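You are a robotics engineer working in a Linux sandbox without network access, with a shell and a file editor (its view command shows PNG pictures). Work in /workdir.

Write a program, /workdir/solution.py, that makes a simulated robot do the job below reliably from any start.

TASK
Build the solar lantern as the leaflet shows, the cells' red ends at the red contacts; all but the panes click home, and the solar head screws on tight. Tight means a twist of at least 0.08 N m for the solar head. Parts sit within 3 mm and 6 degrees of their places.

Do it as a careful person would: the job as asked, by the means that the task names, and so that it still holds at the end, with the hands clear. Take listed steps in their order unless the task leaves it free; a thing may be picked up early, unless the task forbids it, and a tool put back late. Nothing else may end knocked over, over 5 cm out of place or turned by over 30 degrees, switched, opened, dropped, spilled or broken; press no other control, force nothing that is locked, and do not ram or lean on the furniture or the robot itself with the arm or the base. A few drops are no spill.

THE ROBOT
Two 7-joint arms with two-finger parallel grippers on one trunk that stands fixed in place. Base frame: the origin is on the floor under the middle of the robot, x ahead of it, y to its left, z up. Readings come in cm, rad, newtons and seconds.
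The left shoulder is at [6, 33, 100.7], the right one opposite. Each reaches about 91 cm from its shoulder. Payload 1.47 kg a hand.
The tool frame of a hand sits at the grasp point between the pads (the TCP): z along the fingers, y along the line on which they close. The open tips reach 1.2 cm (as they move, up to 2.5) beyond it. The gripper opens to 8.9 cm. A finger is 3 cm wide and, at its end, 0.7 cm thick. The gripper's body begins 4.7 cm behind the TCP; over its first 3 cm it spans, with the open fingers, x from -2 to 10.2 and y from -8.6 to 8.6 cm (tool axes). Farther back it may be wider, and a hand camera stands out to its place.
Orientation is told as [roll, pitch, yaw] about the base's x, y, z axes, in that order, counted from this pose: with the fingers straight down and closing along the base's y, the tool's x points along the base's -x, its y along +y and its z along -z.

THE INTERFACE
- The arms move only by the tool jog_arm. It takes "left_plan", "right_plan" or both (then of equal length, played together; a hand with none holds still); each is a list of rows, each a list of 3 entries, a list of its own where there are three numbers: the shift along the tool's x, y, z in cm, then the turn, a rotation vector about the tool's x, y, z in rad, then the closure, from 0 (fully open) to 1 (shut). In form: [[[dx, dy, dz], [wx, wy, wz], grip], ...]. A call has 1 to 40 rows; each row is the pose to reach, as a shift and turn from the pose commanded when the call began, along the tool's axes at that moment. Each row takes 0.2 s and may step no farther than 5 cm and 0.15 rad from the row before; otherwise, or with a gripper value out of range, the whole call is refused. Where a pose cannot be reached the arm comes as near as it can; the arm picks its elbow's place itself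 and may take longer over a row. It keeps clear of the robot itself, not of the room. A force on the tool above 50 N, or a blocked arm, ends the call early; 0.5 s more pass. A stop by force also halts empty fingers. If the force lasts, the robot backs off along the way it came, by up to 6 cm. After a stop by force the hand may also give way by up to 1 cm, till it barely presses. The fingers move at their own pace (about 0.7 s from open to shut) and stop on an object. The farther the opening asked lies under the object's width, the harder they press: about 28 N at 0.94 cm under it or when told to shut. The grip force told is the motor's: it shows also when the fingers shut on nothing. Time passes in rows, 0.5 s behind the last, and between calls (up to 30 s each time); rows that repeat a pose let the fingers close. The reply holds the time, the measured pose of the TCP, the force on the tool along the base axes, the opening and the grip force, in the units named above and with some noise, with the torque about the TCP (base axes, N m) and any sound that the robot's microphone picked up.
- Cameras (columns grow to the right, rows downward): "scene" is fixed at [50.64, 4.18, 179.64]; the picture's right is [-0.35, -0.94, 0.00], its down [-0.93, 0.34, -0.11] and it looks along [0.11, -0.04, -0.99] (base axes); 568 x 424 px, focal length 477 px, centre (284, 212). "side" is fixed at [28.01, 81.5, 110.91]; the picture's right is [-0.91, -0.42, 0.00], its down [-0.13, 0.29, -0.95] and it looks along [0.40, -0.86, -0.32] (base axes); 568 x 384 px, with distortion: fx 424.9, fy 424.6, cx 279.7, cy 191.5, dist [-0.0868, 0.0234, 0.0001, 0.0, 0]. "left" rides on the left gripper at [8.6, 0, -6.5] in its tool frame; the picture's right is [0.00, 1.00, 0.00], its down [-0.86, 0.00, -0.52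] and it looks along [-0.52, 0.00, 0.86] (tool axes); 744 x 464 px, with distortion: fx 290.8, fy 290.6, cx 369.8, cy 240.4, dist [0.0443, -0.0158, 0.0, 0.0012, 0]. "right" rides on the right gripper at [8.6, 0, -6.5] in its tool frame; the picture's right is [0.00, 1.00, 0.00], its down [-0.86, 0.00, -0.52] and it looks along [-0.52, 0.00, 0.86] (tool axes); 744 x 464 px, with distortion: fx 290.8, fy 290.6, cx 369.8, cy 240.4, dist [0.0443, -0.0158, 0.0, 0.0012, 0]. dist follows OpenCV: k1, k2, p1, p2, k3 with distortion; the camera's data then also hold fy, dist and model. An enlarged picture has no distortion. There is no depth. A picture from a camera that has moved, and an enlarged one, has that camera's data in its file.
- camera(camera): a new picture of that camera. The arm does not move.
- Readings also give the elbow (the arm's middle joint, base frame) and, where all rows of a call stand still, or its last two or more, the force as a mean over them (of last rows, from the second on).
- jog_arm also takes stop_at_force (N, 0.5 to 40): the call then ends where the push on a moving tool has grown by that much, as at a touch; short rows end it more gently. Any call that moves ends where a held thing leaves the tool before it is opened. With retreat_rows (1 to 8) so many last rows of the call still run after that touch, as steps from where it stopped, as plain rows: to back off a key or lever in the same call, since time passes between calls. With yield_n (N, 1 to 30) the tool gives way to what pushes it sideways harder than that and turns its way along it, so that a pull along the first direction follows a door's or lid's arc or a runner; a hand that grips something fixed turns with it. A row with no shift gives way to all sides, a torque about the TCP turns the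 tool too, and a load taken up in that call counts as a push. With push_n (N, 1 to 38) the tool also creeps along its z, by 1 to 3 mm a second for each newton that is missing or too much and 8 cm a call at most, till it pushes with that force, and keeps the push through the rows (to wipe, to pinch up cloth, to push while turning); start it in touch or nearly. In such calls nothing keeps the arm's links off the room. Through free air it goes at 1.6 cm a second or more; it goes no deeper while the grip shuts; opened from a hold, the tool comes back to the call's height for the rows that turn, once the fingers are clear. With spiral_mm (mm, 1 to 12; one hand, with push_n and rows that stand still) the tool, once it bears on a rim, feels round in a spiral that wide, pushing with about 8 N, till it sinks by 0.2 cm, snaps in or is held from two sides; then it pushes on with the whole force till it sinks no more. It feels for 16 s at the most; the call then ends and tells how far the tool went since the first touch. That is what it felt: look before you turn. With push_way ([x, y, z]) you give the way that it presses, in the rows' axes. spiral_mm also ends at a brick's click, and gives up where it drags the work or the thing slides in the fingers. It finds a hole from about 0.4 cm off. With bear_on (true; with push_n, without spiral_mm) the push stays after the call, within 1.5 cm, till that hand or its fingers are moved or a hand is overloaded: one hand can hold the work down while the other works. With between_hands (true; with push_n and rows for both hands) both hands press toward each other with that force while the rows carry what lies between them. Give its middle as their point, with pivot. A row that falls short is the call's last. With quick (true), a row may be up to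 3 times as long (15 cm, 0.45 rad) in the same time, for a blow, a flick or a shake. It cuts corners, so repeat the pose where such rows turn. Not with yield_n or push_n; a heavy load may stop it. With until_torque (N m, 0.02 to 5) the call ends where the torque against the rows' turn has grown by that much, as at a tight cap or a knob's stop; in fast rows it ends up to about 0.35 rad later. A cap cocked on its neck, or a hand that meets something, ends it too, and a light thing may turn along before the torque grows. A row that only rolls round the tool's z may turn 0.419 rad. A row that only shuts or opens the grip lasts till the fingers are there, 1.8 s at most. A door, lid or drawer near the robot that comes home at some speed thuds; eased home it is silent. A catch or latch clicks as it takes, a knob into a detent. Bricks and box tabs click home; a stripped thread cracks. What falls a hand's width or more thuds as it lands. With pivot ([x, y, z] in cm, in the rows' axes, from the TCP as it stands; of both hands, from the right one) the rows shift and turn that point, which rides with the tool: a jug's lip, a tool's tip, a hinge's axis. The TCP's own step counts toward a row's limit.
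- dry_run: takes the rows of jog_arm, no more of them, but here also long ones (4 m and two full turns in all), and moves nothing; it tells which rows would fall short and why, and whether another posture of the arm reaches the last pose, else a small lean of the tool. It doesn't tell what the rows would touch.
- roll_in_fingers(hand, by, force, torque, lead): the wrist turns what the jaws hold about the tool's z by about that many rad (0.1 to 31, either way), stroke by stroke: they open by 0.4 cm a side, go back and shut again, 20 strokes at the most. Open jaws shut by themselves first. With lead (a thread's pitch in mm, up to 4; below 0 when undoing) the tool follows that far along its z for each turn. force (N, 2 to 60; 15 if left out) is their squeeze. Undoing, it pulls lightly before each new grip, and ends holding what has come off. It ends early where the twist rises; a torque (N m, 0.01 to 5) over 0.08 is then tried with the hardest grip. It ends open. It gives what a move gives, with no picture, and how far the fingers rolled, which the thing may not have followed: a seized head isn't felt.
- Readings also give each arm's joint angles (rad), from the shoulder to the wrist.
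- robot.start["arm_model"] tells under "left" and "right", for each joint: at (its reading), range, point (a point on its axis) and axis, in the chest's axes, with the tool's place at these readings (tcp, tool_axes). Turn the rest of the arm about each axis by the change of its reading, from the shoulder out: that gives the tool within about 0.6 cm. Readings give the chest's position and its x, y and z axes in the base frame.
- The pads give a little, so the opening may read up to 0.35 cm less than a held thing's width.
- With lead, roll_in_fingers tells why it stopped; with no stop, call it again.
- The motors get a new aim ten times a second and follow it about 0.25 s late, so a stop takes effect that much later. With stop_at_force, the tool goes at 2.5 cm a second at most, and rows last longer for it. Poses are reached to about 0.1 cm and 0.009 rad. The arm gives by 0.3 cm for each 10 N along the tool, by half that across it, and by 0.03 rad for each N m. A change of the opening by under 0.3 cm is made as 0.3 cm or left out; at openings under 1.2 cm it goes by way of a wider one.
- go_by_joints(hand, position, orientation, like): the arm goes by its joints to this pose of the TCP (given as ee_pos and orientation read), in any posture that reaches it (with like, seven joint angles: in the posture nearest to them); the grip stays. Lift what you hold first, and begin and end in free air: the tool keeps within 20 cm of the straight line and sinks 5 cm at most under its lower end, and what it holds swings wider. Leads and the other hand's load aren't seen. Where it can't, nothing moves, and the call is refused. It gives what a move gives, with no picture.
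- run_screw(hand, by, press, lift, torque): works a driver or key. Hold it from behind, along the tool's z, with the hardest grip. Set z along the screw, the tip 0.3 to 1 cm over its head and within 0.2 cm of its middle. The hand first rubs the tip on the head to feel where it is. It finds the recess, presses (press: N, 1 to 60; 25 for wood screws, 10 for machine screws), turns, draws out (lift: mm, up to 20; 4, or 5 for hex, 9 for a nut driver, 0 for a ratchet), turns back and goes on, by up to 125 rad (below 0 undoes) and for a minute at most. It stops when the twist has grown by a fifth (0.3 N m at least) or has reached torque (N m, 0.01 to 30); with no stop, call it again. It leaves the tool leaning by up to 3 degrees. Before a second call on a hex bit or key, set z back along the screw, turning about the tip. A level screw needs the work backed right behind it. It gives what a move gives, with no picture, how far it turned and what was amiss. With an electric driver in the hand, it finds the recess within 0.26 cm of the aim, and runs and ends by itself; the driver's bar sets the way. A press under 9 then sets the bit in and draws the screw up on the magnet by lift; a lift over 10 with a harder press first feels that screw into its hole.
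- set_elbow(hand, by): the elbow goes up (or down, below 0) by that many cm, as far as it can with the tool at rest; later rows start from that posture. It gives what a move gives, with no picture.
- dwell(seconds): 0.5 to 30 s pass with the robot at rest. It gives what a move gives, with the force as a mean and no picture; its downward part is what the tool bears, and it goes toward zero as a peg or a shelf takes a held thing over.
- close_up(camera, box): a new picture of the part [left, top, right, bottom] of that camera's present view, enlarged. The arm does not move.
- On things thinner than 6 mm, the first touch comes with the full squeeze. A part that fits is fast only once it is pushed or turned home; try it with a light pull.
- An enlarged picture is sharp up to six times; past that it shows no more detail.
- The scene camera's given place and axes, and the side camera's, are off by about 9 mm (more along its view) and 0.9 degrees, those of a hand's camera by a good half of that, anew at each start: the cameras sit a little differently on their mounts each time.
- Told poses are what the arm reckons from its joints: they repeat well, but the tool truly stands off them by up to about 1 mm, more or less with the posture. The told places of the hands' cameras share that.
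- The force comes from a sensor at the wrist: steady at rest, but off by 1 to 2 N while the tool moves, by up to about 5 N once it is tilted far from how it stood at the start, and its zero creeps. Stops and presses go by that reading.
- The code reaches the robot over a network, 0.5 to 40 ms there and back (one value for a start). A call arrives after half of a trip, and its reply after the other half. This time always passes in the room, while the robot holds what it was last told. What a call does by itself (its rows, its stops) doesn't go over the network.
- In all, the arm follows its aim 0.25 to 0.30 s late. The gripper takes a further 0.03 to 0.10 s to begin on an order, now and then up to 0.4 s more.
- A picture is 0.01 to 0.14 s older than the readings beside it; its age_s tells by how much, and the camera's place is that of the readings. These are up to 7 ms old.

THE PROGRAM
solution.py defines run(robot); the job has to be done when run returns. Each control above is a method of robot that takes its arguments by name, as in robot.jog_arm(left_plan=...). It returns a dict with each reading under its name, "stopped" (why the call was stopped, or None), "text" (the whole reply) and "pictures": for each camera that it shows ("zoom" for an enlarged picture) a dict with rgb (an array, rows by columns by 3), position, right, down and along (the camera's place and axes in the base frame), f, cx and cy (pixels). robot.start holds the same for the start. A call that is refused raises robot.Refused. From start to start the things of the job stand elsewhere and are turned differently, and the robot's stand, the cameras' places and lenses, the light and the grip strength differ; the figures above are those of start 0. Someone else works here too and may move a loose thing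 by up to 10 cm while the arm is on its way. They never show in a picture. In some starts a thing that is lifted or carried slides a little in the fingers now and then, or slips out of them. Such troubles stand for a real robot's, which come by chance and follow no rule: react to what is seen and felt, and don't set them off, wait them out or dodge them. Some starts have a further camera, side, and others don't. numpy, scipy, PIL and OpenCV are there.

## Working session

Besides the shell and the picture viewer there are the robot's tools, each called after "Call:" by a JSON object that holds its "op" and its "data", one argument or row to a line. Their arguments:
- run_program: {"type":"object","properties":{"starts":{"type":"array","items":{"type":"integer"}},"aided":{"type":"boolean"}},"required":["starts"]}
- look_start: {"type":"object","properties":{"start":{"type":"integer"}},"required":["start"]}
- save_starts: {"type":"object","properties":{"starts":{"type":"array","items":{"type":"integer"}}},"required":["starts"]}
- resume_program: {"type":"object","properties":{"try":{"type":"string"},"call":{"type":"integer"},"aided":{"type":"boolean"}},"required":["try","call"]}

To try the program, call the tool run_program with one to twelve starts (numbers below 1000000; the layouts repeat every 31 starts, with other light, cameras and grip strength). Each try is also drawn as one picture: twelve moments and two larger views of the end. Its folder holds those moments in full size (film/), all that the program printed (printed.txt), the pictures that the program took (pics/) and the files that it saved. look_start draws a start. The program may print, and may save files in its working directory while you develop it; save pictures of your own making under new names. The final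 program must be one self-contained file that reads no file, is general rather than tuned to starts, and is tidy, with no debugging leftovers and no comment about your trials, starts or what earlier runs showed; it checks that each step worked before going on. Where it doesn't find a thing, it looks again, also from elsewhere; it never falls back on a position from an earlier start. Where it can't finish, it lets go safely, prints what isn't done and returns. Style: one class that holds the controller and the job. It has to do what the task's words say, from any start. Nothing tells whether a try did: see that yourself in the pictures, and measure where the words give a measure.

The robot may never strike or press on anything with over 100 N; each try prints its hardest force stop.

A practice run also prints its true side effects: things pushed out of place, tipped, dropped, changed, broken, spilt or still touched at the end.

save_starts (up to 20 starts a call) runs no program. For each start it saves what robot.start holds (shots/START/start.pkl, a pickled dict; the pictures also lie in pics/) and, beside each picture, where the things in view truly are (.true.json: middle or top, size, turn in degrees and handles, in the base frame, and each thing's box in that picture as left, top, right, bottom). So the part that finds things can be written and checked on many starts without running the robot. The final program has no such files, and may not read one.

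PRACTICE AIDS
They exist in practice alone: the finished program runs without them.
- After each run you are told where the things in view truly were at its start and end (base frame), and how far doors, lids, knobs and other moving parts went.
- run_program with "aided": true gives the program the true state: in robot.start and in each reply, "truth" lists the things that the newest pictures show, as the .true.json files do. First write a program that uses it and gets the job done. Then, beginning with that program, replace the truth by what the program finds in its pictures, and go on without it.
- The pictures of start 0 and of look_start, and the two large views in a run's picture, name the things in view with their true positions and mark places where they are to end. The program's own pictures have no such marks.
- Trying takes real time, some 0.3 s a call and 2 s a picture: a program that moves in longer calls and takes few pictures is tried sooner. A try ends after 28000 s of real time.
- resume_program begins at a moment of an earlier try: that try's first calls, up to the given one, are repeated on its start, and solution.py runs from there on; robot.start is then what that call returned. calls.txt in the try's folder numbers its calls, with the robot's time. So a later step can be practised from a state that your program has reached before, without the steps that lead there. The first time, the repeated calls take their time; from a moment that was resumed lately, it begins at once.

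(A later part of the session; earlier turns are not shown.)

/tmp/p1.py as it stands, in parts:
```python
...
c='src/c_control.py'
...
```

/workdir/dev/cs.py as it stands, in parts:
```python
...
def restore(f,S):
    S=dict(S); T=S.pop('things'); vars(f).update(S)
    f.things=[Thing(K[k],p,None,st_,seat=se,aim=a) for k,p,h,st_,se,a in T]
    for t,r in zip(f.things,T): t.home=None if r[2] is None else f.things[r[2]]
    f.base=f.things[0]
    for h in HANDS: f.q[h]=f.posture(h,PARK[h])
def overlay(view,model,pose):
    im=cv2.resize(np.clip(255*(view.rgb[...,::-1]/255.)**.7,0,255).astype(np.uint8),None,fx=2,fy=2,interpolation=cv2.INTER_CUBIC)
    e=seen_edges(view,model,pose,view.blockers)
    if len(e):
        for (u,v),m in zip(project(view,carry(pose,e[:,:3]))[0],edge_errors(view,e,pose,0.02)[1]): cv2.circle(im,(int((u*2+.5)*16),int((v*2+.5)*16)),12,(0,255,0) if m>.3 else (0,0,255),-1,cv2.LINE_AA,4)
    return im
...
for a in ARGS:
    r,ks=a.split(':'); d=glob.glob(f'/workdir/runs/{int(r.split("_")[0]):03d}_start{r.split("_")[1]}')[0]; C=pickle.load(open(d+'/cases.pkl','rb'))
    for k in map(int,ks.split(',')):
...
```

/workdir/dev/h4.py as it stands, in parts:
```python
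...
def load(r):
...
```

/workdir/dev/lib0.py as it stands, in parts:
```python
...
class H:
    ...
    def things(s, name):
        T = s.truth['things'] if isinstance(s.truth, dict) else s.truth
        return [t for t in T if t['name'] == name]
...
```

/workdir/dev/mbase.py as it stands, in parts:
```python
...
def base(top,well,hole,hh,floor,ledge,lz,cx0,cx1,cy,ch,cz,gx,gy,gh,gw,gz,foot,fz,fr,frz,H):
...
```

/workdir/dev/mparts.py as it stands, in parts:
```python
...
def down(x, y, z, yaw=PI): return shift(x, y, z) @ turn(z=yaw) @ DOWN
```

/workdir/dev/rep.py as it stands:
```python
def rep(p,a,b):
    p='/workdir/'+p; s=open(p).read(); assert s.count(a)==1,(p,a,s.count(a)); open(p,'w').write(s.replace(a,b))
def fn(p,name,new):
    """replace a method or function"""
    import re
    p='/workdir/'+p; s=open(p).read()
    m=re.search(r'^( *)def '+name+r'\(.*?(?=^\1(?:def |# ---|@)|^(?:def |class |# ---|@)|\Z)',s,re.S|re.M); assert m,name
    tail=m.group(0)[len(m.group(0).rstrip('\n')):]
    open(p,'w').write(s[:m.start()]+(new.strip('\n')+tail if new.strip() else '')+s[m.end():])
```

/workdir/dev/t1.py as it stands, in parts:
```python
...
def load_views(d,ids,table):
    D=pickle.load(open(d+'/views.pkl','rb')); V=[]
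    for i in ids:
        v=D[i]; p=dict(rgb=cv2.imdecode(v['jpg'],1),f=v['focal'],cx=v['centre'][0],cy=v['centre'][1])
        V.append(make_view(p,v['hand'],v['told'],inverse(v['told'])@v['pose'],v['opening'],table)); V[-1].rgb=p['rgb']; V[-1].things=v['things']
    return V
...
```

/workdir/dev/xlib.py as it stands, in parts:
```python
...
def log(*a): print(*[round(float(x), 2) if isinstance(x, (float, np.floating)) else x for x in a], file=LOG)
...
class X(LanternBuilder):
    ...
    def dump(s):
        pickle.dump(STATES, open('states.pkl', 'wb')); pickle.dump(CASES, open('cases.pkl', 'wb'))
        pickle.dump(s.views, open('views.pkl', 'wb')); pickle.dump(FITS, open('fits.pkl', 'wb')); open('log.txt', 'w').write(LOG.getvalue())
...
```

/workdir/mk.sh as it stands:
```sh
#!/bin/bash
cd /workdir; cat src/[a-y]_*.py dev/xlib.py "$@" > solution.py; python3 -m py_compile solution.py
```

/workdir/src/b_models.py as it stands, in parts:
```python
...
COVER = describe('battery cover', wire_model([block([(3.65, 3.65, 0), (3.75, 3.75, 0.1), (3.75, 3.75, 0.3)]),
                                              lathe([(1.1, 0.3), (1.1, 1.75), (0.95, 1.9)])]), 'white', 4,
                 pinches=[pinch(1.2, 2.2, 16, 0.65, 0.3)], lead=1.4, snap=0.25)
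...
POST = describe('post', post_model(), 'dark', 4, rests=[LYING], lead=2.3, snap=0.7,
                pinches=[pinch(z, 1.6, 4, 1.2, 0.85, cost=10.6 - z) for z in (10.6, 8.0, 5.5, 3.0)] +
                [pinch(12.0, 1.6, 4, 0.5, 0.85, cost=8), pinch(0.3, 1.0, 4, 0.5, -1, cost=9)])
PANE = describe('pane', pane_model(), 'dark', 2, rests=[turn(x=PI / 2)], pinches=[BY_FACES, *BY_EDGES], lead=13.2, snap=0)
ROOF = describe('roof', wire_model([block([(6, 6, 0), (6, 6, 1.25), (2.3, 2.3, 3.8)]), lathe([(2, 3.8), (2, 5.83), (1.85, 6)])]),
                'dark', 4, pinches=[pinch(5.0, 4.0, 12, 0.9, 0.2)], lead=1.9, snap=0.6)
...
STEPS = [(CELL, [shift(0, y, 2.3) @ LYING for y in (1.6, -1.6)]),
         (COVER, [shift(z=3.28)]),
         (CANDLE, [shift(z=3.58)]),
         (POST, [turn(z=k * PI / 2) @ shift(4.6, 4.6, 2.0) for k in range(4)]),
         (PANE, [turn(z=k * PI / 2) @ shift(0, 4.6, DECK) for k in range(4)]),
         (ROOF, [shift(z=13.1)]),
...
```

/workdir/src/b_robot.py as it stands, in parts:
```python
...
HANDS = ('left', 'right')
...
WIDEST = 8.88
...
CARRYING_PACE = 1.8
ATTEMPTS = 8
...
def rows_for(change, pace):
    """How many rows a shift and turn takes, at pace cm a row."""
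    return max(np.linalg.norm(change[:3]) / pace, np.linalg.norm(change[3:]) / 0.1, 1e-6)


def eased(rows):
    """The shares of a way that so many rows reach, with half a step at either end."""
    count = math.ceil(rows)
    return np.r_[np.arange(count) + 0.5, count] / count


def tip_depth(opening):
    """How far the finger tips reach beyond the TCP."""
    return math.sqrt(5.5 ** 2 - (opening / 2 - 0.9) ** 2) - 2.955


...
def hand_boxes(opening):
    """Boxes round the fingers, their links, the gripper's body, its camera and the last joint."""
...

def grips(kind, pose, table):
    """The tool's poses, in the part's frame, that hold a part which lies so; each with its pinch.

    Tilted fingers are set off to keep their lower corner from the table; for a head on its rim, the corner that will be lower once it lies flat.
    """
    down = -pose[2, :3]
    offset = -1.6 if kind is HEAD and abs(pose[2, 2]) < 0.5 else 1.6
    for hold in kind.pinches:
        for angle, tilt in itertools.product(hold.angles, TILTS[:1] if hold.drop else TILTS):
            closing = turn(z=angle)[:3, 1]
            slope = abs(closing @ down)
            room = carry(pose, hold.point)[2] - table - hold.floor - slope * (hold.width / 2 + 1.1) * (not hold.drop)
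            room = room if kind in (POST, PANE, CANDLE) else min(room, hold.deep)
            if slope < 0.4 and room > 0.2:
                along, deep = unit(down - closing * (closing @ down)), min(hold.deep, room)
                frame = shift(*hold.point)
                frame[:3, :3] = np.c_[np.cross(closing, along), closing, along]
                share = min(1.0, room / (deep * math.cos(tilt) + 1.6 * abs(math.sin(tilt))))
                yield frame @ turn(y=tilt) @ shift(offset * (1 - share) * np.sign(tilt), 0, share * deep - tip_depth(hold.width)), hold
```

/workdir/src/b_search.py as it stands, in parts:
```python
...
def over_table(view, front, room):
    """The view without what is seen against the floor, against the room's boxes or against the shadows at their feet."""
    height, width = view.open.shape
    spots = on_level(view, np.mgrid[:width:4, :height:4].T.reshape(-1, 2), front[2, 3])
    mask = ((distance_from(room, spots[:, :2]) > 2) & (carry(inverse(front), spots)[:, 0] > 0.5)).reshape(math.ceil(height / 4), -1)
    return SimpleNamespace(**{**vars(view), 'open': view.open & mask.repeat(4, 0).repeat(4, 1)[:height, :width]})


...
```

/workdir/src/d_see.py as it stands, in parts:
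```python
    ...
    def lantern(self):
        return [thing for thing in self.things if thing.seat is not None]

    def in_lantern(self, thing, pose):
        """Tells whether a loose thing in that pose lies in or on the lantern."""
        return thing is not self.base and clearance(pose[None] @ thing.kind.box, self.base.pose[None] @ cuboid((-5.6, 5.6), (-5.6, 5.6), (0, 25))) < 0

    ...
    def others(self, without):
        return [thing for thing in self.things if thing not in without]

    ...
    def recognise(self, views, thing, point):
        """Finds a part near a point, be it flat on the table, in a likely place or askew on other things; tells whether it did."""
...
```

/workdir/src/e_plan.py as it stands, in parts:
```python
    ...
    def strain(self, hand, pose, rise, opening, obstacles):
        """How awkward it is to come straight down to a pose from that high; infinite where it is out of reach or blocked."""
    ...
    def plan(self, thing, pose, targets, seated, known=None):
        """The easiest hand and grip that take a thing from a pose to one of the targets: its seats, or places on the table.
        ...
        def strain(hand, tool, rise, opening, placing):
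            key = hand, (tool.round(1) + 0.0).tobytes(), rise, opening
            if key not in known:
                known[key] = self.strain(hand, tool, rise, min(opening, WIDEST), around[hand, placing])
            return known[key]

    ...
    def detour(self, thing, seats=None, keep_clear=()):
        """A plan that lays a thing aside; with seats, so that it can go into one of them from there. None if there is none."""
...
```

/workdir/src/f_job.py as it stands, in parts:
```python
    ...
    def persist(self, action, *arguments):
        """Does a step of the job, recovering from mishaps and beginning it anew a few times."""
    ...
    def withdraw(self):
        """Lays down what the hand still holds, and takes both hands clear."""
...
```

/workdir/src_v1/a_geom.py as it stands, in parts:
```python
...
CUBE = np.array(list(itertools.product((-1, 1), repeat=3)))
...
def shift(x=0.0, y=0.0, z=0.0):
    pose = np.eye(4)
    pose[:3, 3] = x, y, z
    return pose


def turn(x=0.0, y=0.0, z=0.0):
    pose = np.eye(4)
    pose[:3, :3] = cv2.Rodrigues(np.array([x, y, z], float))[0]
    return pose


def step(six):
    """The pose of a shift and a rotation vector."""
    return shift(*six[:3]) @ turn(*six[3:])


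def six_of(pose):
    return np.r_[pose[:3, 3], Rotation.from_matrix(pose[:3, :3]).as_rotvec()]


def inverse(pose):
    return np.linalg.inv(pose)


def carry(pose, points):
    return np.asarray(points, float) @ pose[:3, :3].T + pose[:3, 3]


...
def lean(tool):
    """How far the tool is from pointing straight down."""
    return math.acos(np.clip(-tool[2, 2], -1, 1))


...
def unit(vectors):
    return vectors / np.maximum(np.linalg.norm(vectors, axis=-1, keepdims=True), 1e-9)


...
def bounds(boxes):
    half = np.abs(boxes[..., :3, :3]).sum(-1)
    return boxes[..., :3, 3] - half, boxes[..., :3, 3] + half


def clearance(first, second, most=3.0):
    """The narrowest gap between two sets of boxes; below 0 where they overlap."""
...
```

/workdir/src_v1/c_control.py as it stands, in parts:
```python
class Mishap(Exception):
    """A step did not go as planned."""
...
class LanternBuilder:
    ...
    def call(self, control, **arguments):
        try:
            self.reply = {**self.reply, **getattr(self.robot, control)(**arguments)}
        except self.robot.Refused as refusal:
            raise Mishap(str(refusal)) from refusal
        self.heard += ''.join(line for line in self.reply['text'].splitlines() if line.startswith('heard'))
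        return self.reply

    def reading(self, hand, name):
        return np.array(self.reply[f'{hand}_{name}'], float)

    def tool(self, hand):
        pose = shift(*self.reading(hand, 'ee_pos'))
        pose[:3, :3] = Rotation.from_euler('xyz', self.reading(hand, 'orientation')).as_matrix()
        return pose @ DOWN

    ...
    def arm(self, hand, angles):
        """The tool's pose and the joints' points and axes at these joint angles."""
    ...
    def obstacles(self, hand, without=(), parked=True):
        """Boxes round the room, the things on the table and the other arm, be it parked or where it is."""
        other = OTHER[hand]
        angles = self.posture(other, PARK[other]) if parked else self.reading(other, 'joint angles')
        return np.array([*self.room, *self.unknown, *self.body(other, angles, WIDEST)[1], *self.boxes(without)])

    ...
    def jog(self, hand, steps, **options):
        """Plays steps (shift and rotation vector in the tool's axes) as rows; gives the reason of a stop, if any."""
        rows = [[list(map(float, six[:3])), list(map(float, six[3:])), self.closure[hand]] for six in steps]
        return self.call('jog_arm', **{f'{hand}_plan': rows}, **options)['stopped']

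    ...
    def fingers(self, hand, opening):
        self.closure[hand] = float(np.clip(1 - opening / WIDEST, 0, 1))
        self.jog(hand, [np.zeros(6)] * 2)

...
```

View /workdir/runs/047_start212/film.png

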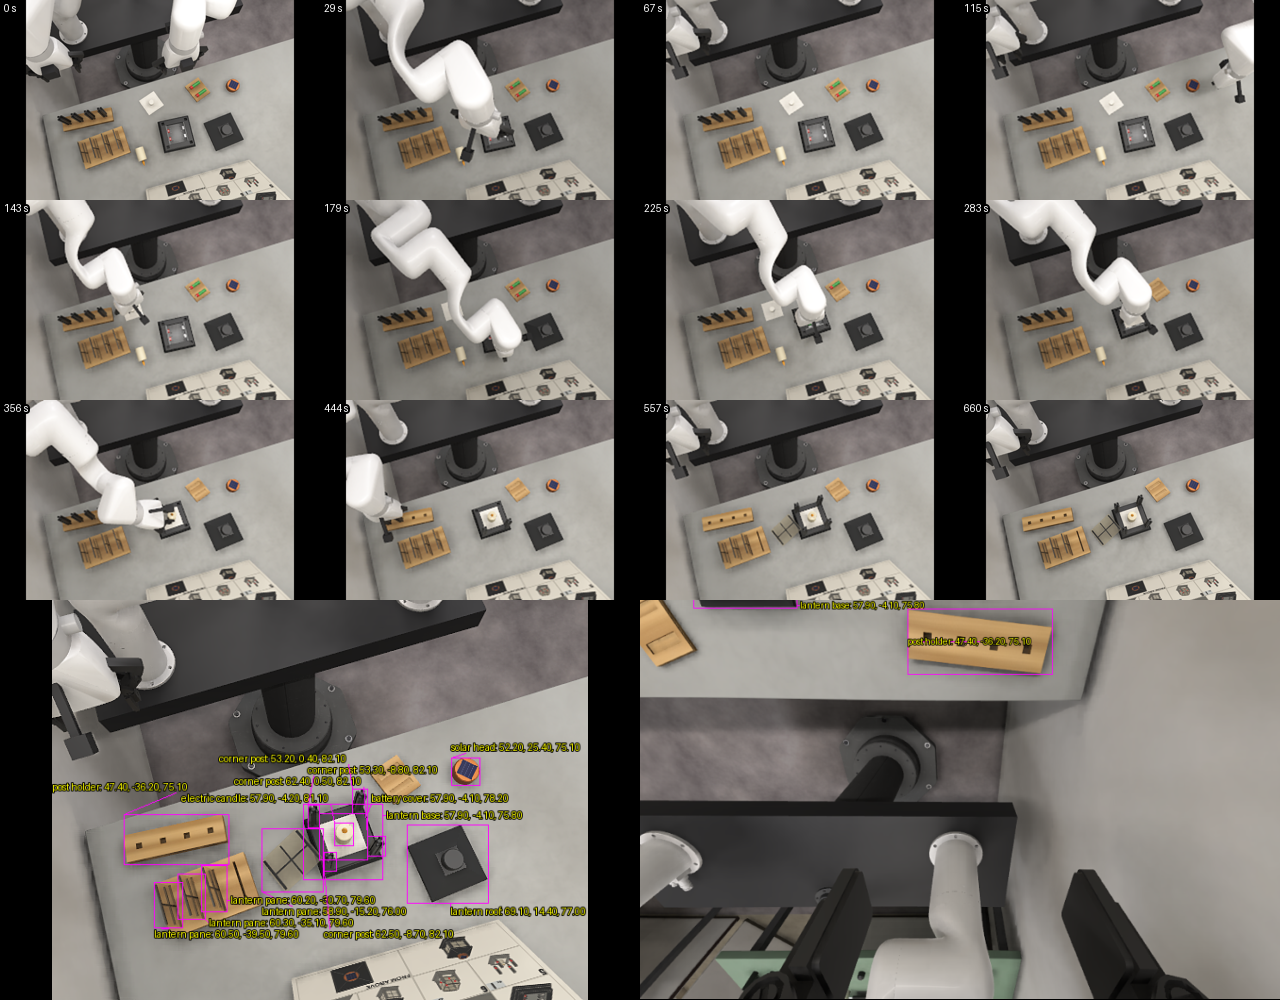

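```bash
cd /workdir && for f in $(grep -l "lies so that\|cannot be taken" runs/*/log.txt); do echo "$f: $(grep -B40 'cannot be taken' $f | grep 'seek found' | sed 's/array//' | uniq | cut -c14-120 | tr '\n' '|') $(grep -o 'the [a-z ]* lies so' $f | uniq | tr '\n' ' ') $(ls $(dirname $f)/cases.pkl 2>/dev/null | wc -l)"; done | cut -c6-250
cat > dev/s3.py <<'E'
import sys; A=sys.argv[1:]; sys.argv=['x']
exec(open('/workdir/dev/cs.py').read().split("def overlay")[0])
d='/workdir/runs/047_start212'; c=pickle.load(open(d+'/cases.pkl','rb'))[-1]
f=F(st); restore(f,c['state']); t=f.things[c['thing']]
V=[over_table(v,f.front,f.room) for v in load_views(d,c['ids'],f.table)]
f.recognise(V,t,c['point']); print(t.pose, f.in_lantern(t,t.pose))
print(carry(inverse(f.base.pose)@t.pose@t.kind.box,CUBE))
def report():
    for g,h in grips(PANE,t.pose,f.table):
        T=t.pose@g
        for hand in ['right']:
            B=T@hand_boxes(8.88)
            print(h.point,round(lean(T),2),'low',round(bounds(B)[0][:,2].min(),2),[(o.kind.name,round(c_,2)) for o in f.others([t]) if (c_:=clearance(B,o.pose[None]@o.kind.box))<0.3], f.strain(hand,T,4,8.88,f.obstacles(hand,[t])))
report()
E
python3 dev/s3.py
```

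```text
018_start34/log.txt:  the pane lies so  0
018_start37/log.txt:  the cell lies so  0
019_start34/log.txt:  the cell lies so  0
019_start37/log.txt:  the cell lies so  0
021_start44/log.txt:  the cell lies so  0
021_start52/log.txt:  the cell lies so  0
023_start63/log.txt:  the pane lies so  0
023_start80/log.txt:  the candle lies so  0
026_start18/log.txt:  the candle lies so  0
026_start25/log.txt: [ 63.07 -12.43  74.33   1.57  -0.06  -0.06]| the pane lies so  0
026_start4/log.txt: [ 38.8  -28.66  74.74  -1.22   1.2    1.22]|[ 55.2  -30.01  74.74   1.3    1.15  -1.3 ]| the cell lies so the post lies so  0
030_start100/log.txt: [58.77  6.09 74.31] [ 0.25  0.1  -0.96]  ('battery cover', ([58.3,  6. , 76.2]))|[57.18 -6.74 77.19] [-0.56 -0.81  0.14]  ('electric candle', ([57. , -6.6, 77.7]))| the battery cover lies so the candle lies so  1
030_start101/log.txt: [ 57.37 -23.32  78.06] [-0.99 -0.02 -0.16]  ('corner post', ([ 57.6, -23.2,  77.2]))| the post lies so  1
030_start102/log.txt: [53.97 -0.33 76.28] [ 0.41 -0.91 -0.  ]  ('rechargeable cell', ([54. , -0.3, 76.3]))|[56.89 14.27 74.24] [-0.14  0.01 -0.99]  ('battery cover', ([57.1, 14.4, 75.6]))|[58.19 -6.92 80.6 ] [-0.   -0.01 -1.  ]  ('corner post', 
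030_start103/log.txt:  the post lies so  1
030_start104/log.txt: [54.07  0.85 77.1 ] [-0.01 -0.   -1.  ]  ('battery cover', ([54.1,  0.9, 78.5]))| the battery cover lies so  1
030_start105/log.txt: [52.63 -8.17 76.17] [0.36 0.93 0.  ]  ('rechargeable cell', ([52.5, -8.1, 76.3]))| the cell lies so  1
037_start27/log.txt: [ 65.55 -27.74  77.15] [ 0.99 -0.16 -0.  ]  None| the post lies so  1
037_start3/log.txt: [ 69.37 -49.4   74.78] [ 1.   -0.02  0.  ]  None| the post lies so  1
038_start171/log.txt: [ 62.01 -38.22  74.76] [-0.13 -0.99 -0.  ]  None| the post lies so  1
047_start212/log.txt: [ 58.91 -15.2   75.81] [ 0.37 -0.88 -0.29]  None| the pane lies so  1
[[  0.93   0.01   0.37  57.01]
 [  0.36  -0.3   -0.88 -10.68]
 [  0.1    0.95  -0.28  77.24]
 [  0.     0.     0.     1.  ]] True
[[ 4.81  7.94  2.7 ]
 [ 1.01 16.96 -0.17]
 [ 4.81  8.04  3.02]
 [ 1.01 17.06  0.16]
 [-2.8   5.    3.53]
 [-6.6  14.02  0.67]
 [-2.8   5.1   3.86]
 [-6.6  14.12  1.  ]]
(0, 0.0, 1.0) 0.1 low 76.49 [('base', -0.11), ('post', -1.93), ('post', -1.82)] inf
(0, 0.0, 1.0) 0.1 low 76.49 [('base', -0.11), ('post', -0.49), ('post', -1.82)] inf
(0, 0.0, 5.1) 0.1 low 75.34 [] 0.37456459955600235
(0, 0.0, 5.1) 0.1 low 75.34 [('post', -0.87), ('candle', 0.01)] inf
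(0, 0.0, 9.2) 0.1 low 74.18 [] 0.7717461884352378
(0, 0.0, 9.2) 0.1 low 74.18 [('post', 0.06)] inf
```

```bash
cd /workdir && sed -i '$d' dev/s3.py && cat >> dev/s3.py <<'E'
seats=STEPS[4][1]; free=[f.seats(PANE,s) for s in sorted(seats,key=lambda s:-(f.base.pose@s)[0,3])]
for poses in free:
    p=f.plan(t,t.pose,poses,True); print(poses[0][:3,3],p and p.cost)
print('aside',f.detour(t) and f.detour(t).target[:3,3])
for g,h in grips(PANE,t.pose,f.table):
    T=t.pose@g; print(h.point,[f.strain('right',T,r,8.88,f.obstacles('right',[t])) for r in (4,13.2)],[f.strain('left',T,r,8.88,f.obstacles('left',[t])) for r in (4,13.2)])
    for poses in free:
        print('    ',[[round(f.strain(hand,shift(z=4)@P@g,9.2,8.8,f.obstacles(hand,[t])),1) for P in poses if lean(P@g)<1.66] for hand in HANDS])
E
python3 dev/s3.py | tail -36
```

```text
 [-6.6  14.12  1.  ]]
[62.61 -4.16 77.55] None
[58.01 -8.76 77.56] None
[58.    0.44 77.57] None
[53.41 -4.17 77.58] None
aside None
(0, 0.0, 1.0) [inf, inf] [inf, inf]
     [[inf, np.float64(10.2)], [inf, np.float64(10.2)]]
     [[inf, np.float64(10.3)], [np.float64(10.2), inf]]
     [[np.float64(10.3), inf], [inf, np.float64(10.3)]]
     [[np.float64(10.2), inf], [np.float64(10.2), inf]]
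(0, 0.0, 1.0) [inf, inf] [inf, inf]
     [[inf, np.float64(10.8)], [inf, np.float64(10.8)]]
     [[inf, np.float64(10.9)], [np.float64(10.5), inf]]
     [[np.float64(10.5), inf], [inf, np.float64(10.8)]]
     [[np.float64(10.6), inf], [np.float64(10.5), inf]]
(0, 0.0, 5.1) [np.float64(0.37456459955600235), np.float64(0.3747425288606453)] [np.float64(0.5912649314801085), np.float64(1.045993134854167)]
     [[inf, inf], [inf, inf]]
     [[inf, inf], [inf, inf]]
     [[inf, inf], [inf, inf]]
     [[inf, inf], [inf, inf]]
(0, 0.0, 5.1) [inf, inf] [inf, inf]
     [[inf, inf], [inf, inf]]
     [[inf, inf], [inf, inf]]
     [[inf, inf], [inf, inf]]
     [[inf, inf], [inf, inf]]
(0, 0.0, 9.2) [np.float64(0.7717461884352378), np.float64(0.7721851891172881)] [inf, inf]
     [[inf, inf], [inf, inf]]
     [[inf, inf], [inf, inf]]
     [[inf, inf], [inf, inf]]
     [[inf, inf], [inf, inf]]
(0, 0.0, 9.2) [inf, inf] [inf, inf]
     [[inf, inf], [inf, inf]]
     [[inf, inf], [inf, inf]]
     [[inf, inf], [inf, inf]]
     [[inf, inf], [inf, inf]]
```

```bash
cd /workdir && python3 - <<'E'
import sys
sys.path.insert(0,'dev')
from rep import rep, fn
rep('src/b_robot.py', '''            if slope < 0.4 and room > 0.2:
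                along, deep = unit(down - closing * (closing @ down)), min(hold.deep, room)
                frame = shift(*hold.point)
                frame[:3, :3] = np.c_[np.cross(closing, along), closing, along]
                share = min(1.0, room / (deep * math.cos(tilt) + 1.6 * abs(math.sin(tilt))))
                yield frame @ turn(y=tilt) @ shift(offset * (1 - share) * np.sign(tilt), 0, share * deep - tip_depth(hold.width)), hold
''', '''            if slope < 0.4 and room > 0.2:
                deep = min(hold.deep, room)
                share = min(1.0, room / (deep * math.cos(tilt) + 1.6 * abs(math.sin(tilt))))
                yield (tool_frame(hold.point, closing, down) @ turn(y=tilt) @
                       shift(offset * (1 - share) * np.sign(tilt), 0, share * deep - tip_depth(hold.width))), hold
            if hold.drop and 0.7 < abs(down[1]) < 0.998:
                yield tool_frame(hold.point, closing, down * (0, 1, 0)) @ shift(z=hold.deep - tip_depth(hold.width)), hold
''')
rep('src/b_robot.py', '''def grips(kind, pose, table):''', '''def tool_frame(point, closing, toward):
    """The pose at a point that closes along one direction and points as nearly as it can along another."""
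    along, frame = unit(toward - closing * (closing @ toward)), shift(*point)
    frame[:3, :3] = np.c_[np.cross(closing, along), closing, along]
    return frame


def grips(kind, pose, table):''')
rep('src/b_robot.py', '''the corner that will be lower once it lies flat.
''', '''the corner that will be lower once it lies flat.
    A pane that lies propped up may also be taken square to its face.
''')
E
python3 dev/s3.py | tail -60 | head -12
cat > dev/s4.py <<'E'
_bear = X.bear
def bear(s, hand, angles):
    key = (s.load.kind.name, sum(t.kind is s.load.kind for t in s.lantern()))
    if key not in s.drops or not s.inserting: return _bear(s, hand, angles)
    s.drops.remove(key); u = s.rng.uniform(0.05, 1)
    start = s.reading(hand, 'joint angles')
    offset = six_of(inverse(s.arm(hand, start)[0]) @ s.tool(hand))
    way = lambda shares: [s.arm(hand, start + (angles - start) * share)[0] @ step(offset * (1 - share)) for share in shares]
    samples = way(np.linspace(0, 1, 11))
    shares = eased(10 * max(rows_for(six_of(inverse(a) @ b), CARRYING_PACE) for a, b in zip(samples, samples[1:])))
    k = int(u * len(shares)); shares = np.r_[shares, 1, 1, 1, 1][:k + 4]
    if len(shares) > 36:
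        s.jog(hand, [six_of(inverse(s.tool(hand)) @ p) for p in way(shares[:-12][:40])]); shares = shares[len(shares[:-12][:40]):]
    rows = [[list(map(float, six[:3])), list(map(float, six[3:])), 1.0 if i < len(shares) - 4 else 1 - (s.load.hold.width + 1.0) / WIDEST]
            for i, six in enumerate(six_of(inverse(s.tool(hand)) @ p) for p in way(shares))]
    s.call('jog_arm', **{f'{hand}_plan': rows}); s.fingers(hand, 0)
    log('  MISHAP INJECT', key, round(u, 2), s.tool(hand)[:3, 3], 'call', s.n)
    raise Mishap('dropped')
X.bear = bear
X.inserting = False
_insert = X.insert
def insert(s, plan):
    s.inserting = True
    try: _insert(s, plan)
    finally: s.inserting = False
    log('  MISHAP none: in', plan.thing.kind.name) if s.pending() else None
X.insert = insert
X.pending = lambda s: False
def job(s):
    s.rng = np.random.default_rng(int(abs(s.robot.start['left_ee_pos'][0]) * 1000) + SEED)
    s.drops = []
    s.persist(s.survey); s.persist(s.feel_table); s.persist(s.prepare_site)
    s.drops = [(k, int(n)) for k, count, many in DROPS for n in s.rng.permutation(count)[:many]]
    for kind, seats in STEPS:
        for seat in seats:
            try: s.persist(s.fit_part, kind, seats)
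            except Mishap as m:
                print('FAILED', kind.name, m); log('  MISHAP FAILED'); s.lost = None; s.dump()
                if s.load: s.withdraw()
                if kind in (POST, ROOF, COVER, PANE): return
                break
    s.withdraw(); print('done')
E
cat > dev/s5.py <<'E'
SEED = 1; ATTEMPTS = 5
DROPS = [('post', 4, 1), ('pane', 4, 3), ('roof', 1, 1), ('solar head', 1, 1)]
E
./mk.sh dev/s4.py dev/s5.py
```

```text
(0, 0.0, 1.0) [inf, inf] [inf, inf]
     [[inf, np.float64(10.2)], [inf, np.float64(10.2)]]
     [[inf, np.float64(10.3)], [np.float64(10.2), inf]]
     [[np.float64(10.3), inf], [inf, np.float64(10.3)]]
     [[np.float64(10.2), inf], [np.float64(10.2), inf]]
(0, 0.0, 1.0) [inf, inf] [inf, inf]
     [[inf, inf, inf, inf], [inf, inf, inf, inf]]
     [[inf, inf, inf, inf], [inf, inf, np.float64(15.1), inf]]
     [[inf, inf, np.float64(15.2), inf], [inf, inf, inf, inf]]
     [[inf, inf, np.float64(15.2), inf], [inf, inf, np.float64(15.1), inf]]
(0, 0.0, 1.0) [inf, inf] [inf, inf]
     [[inf, np.float64(10.8)], [inf, np.float64(10.8)]]
```

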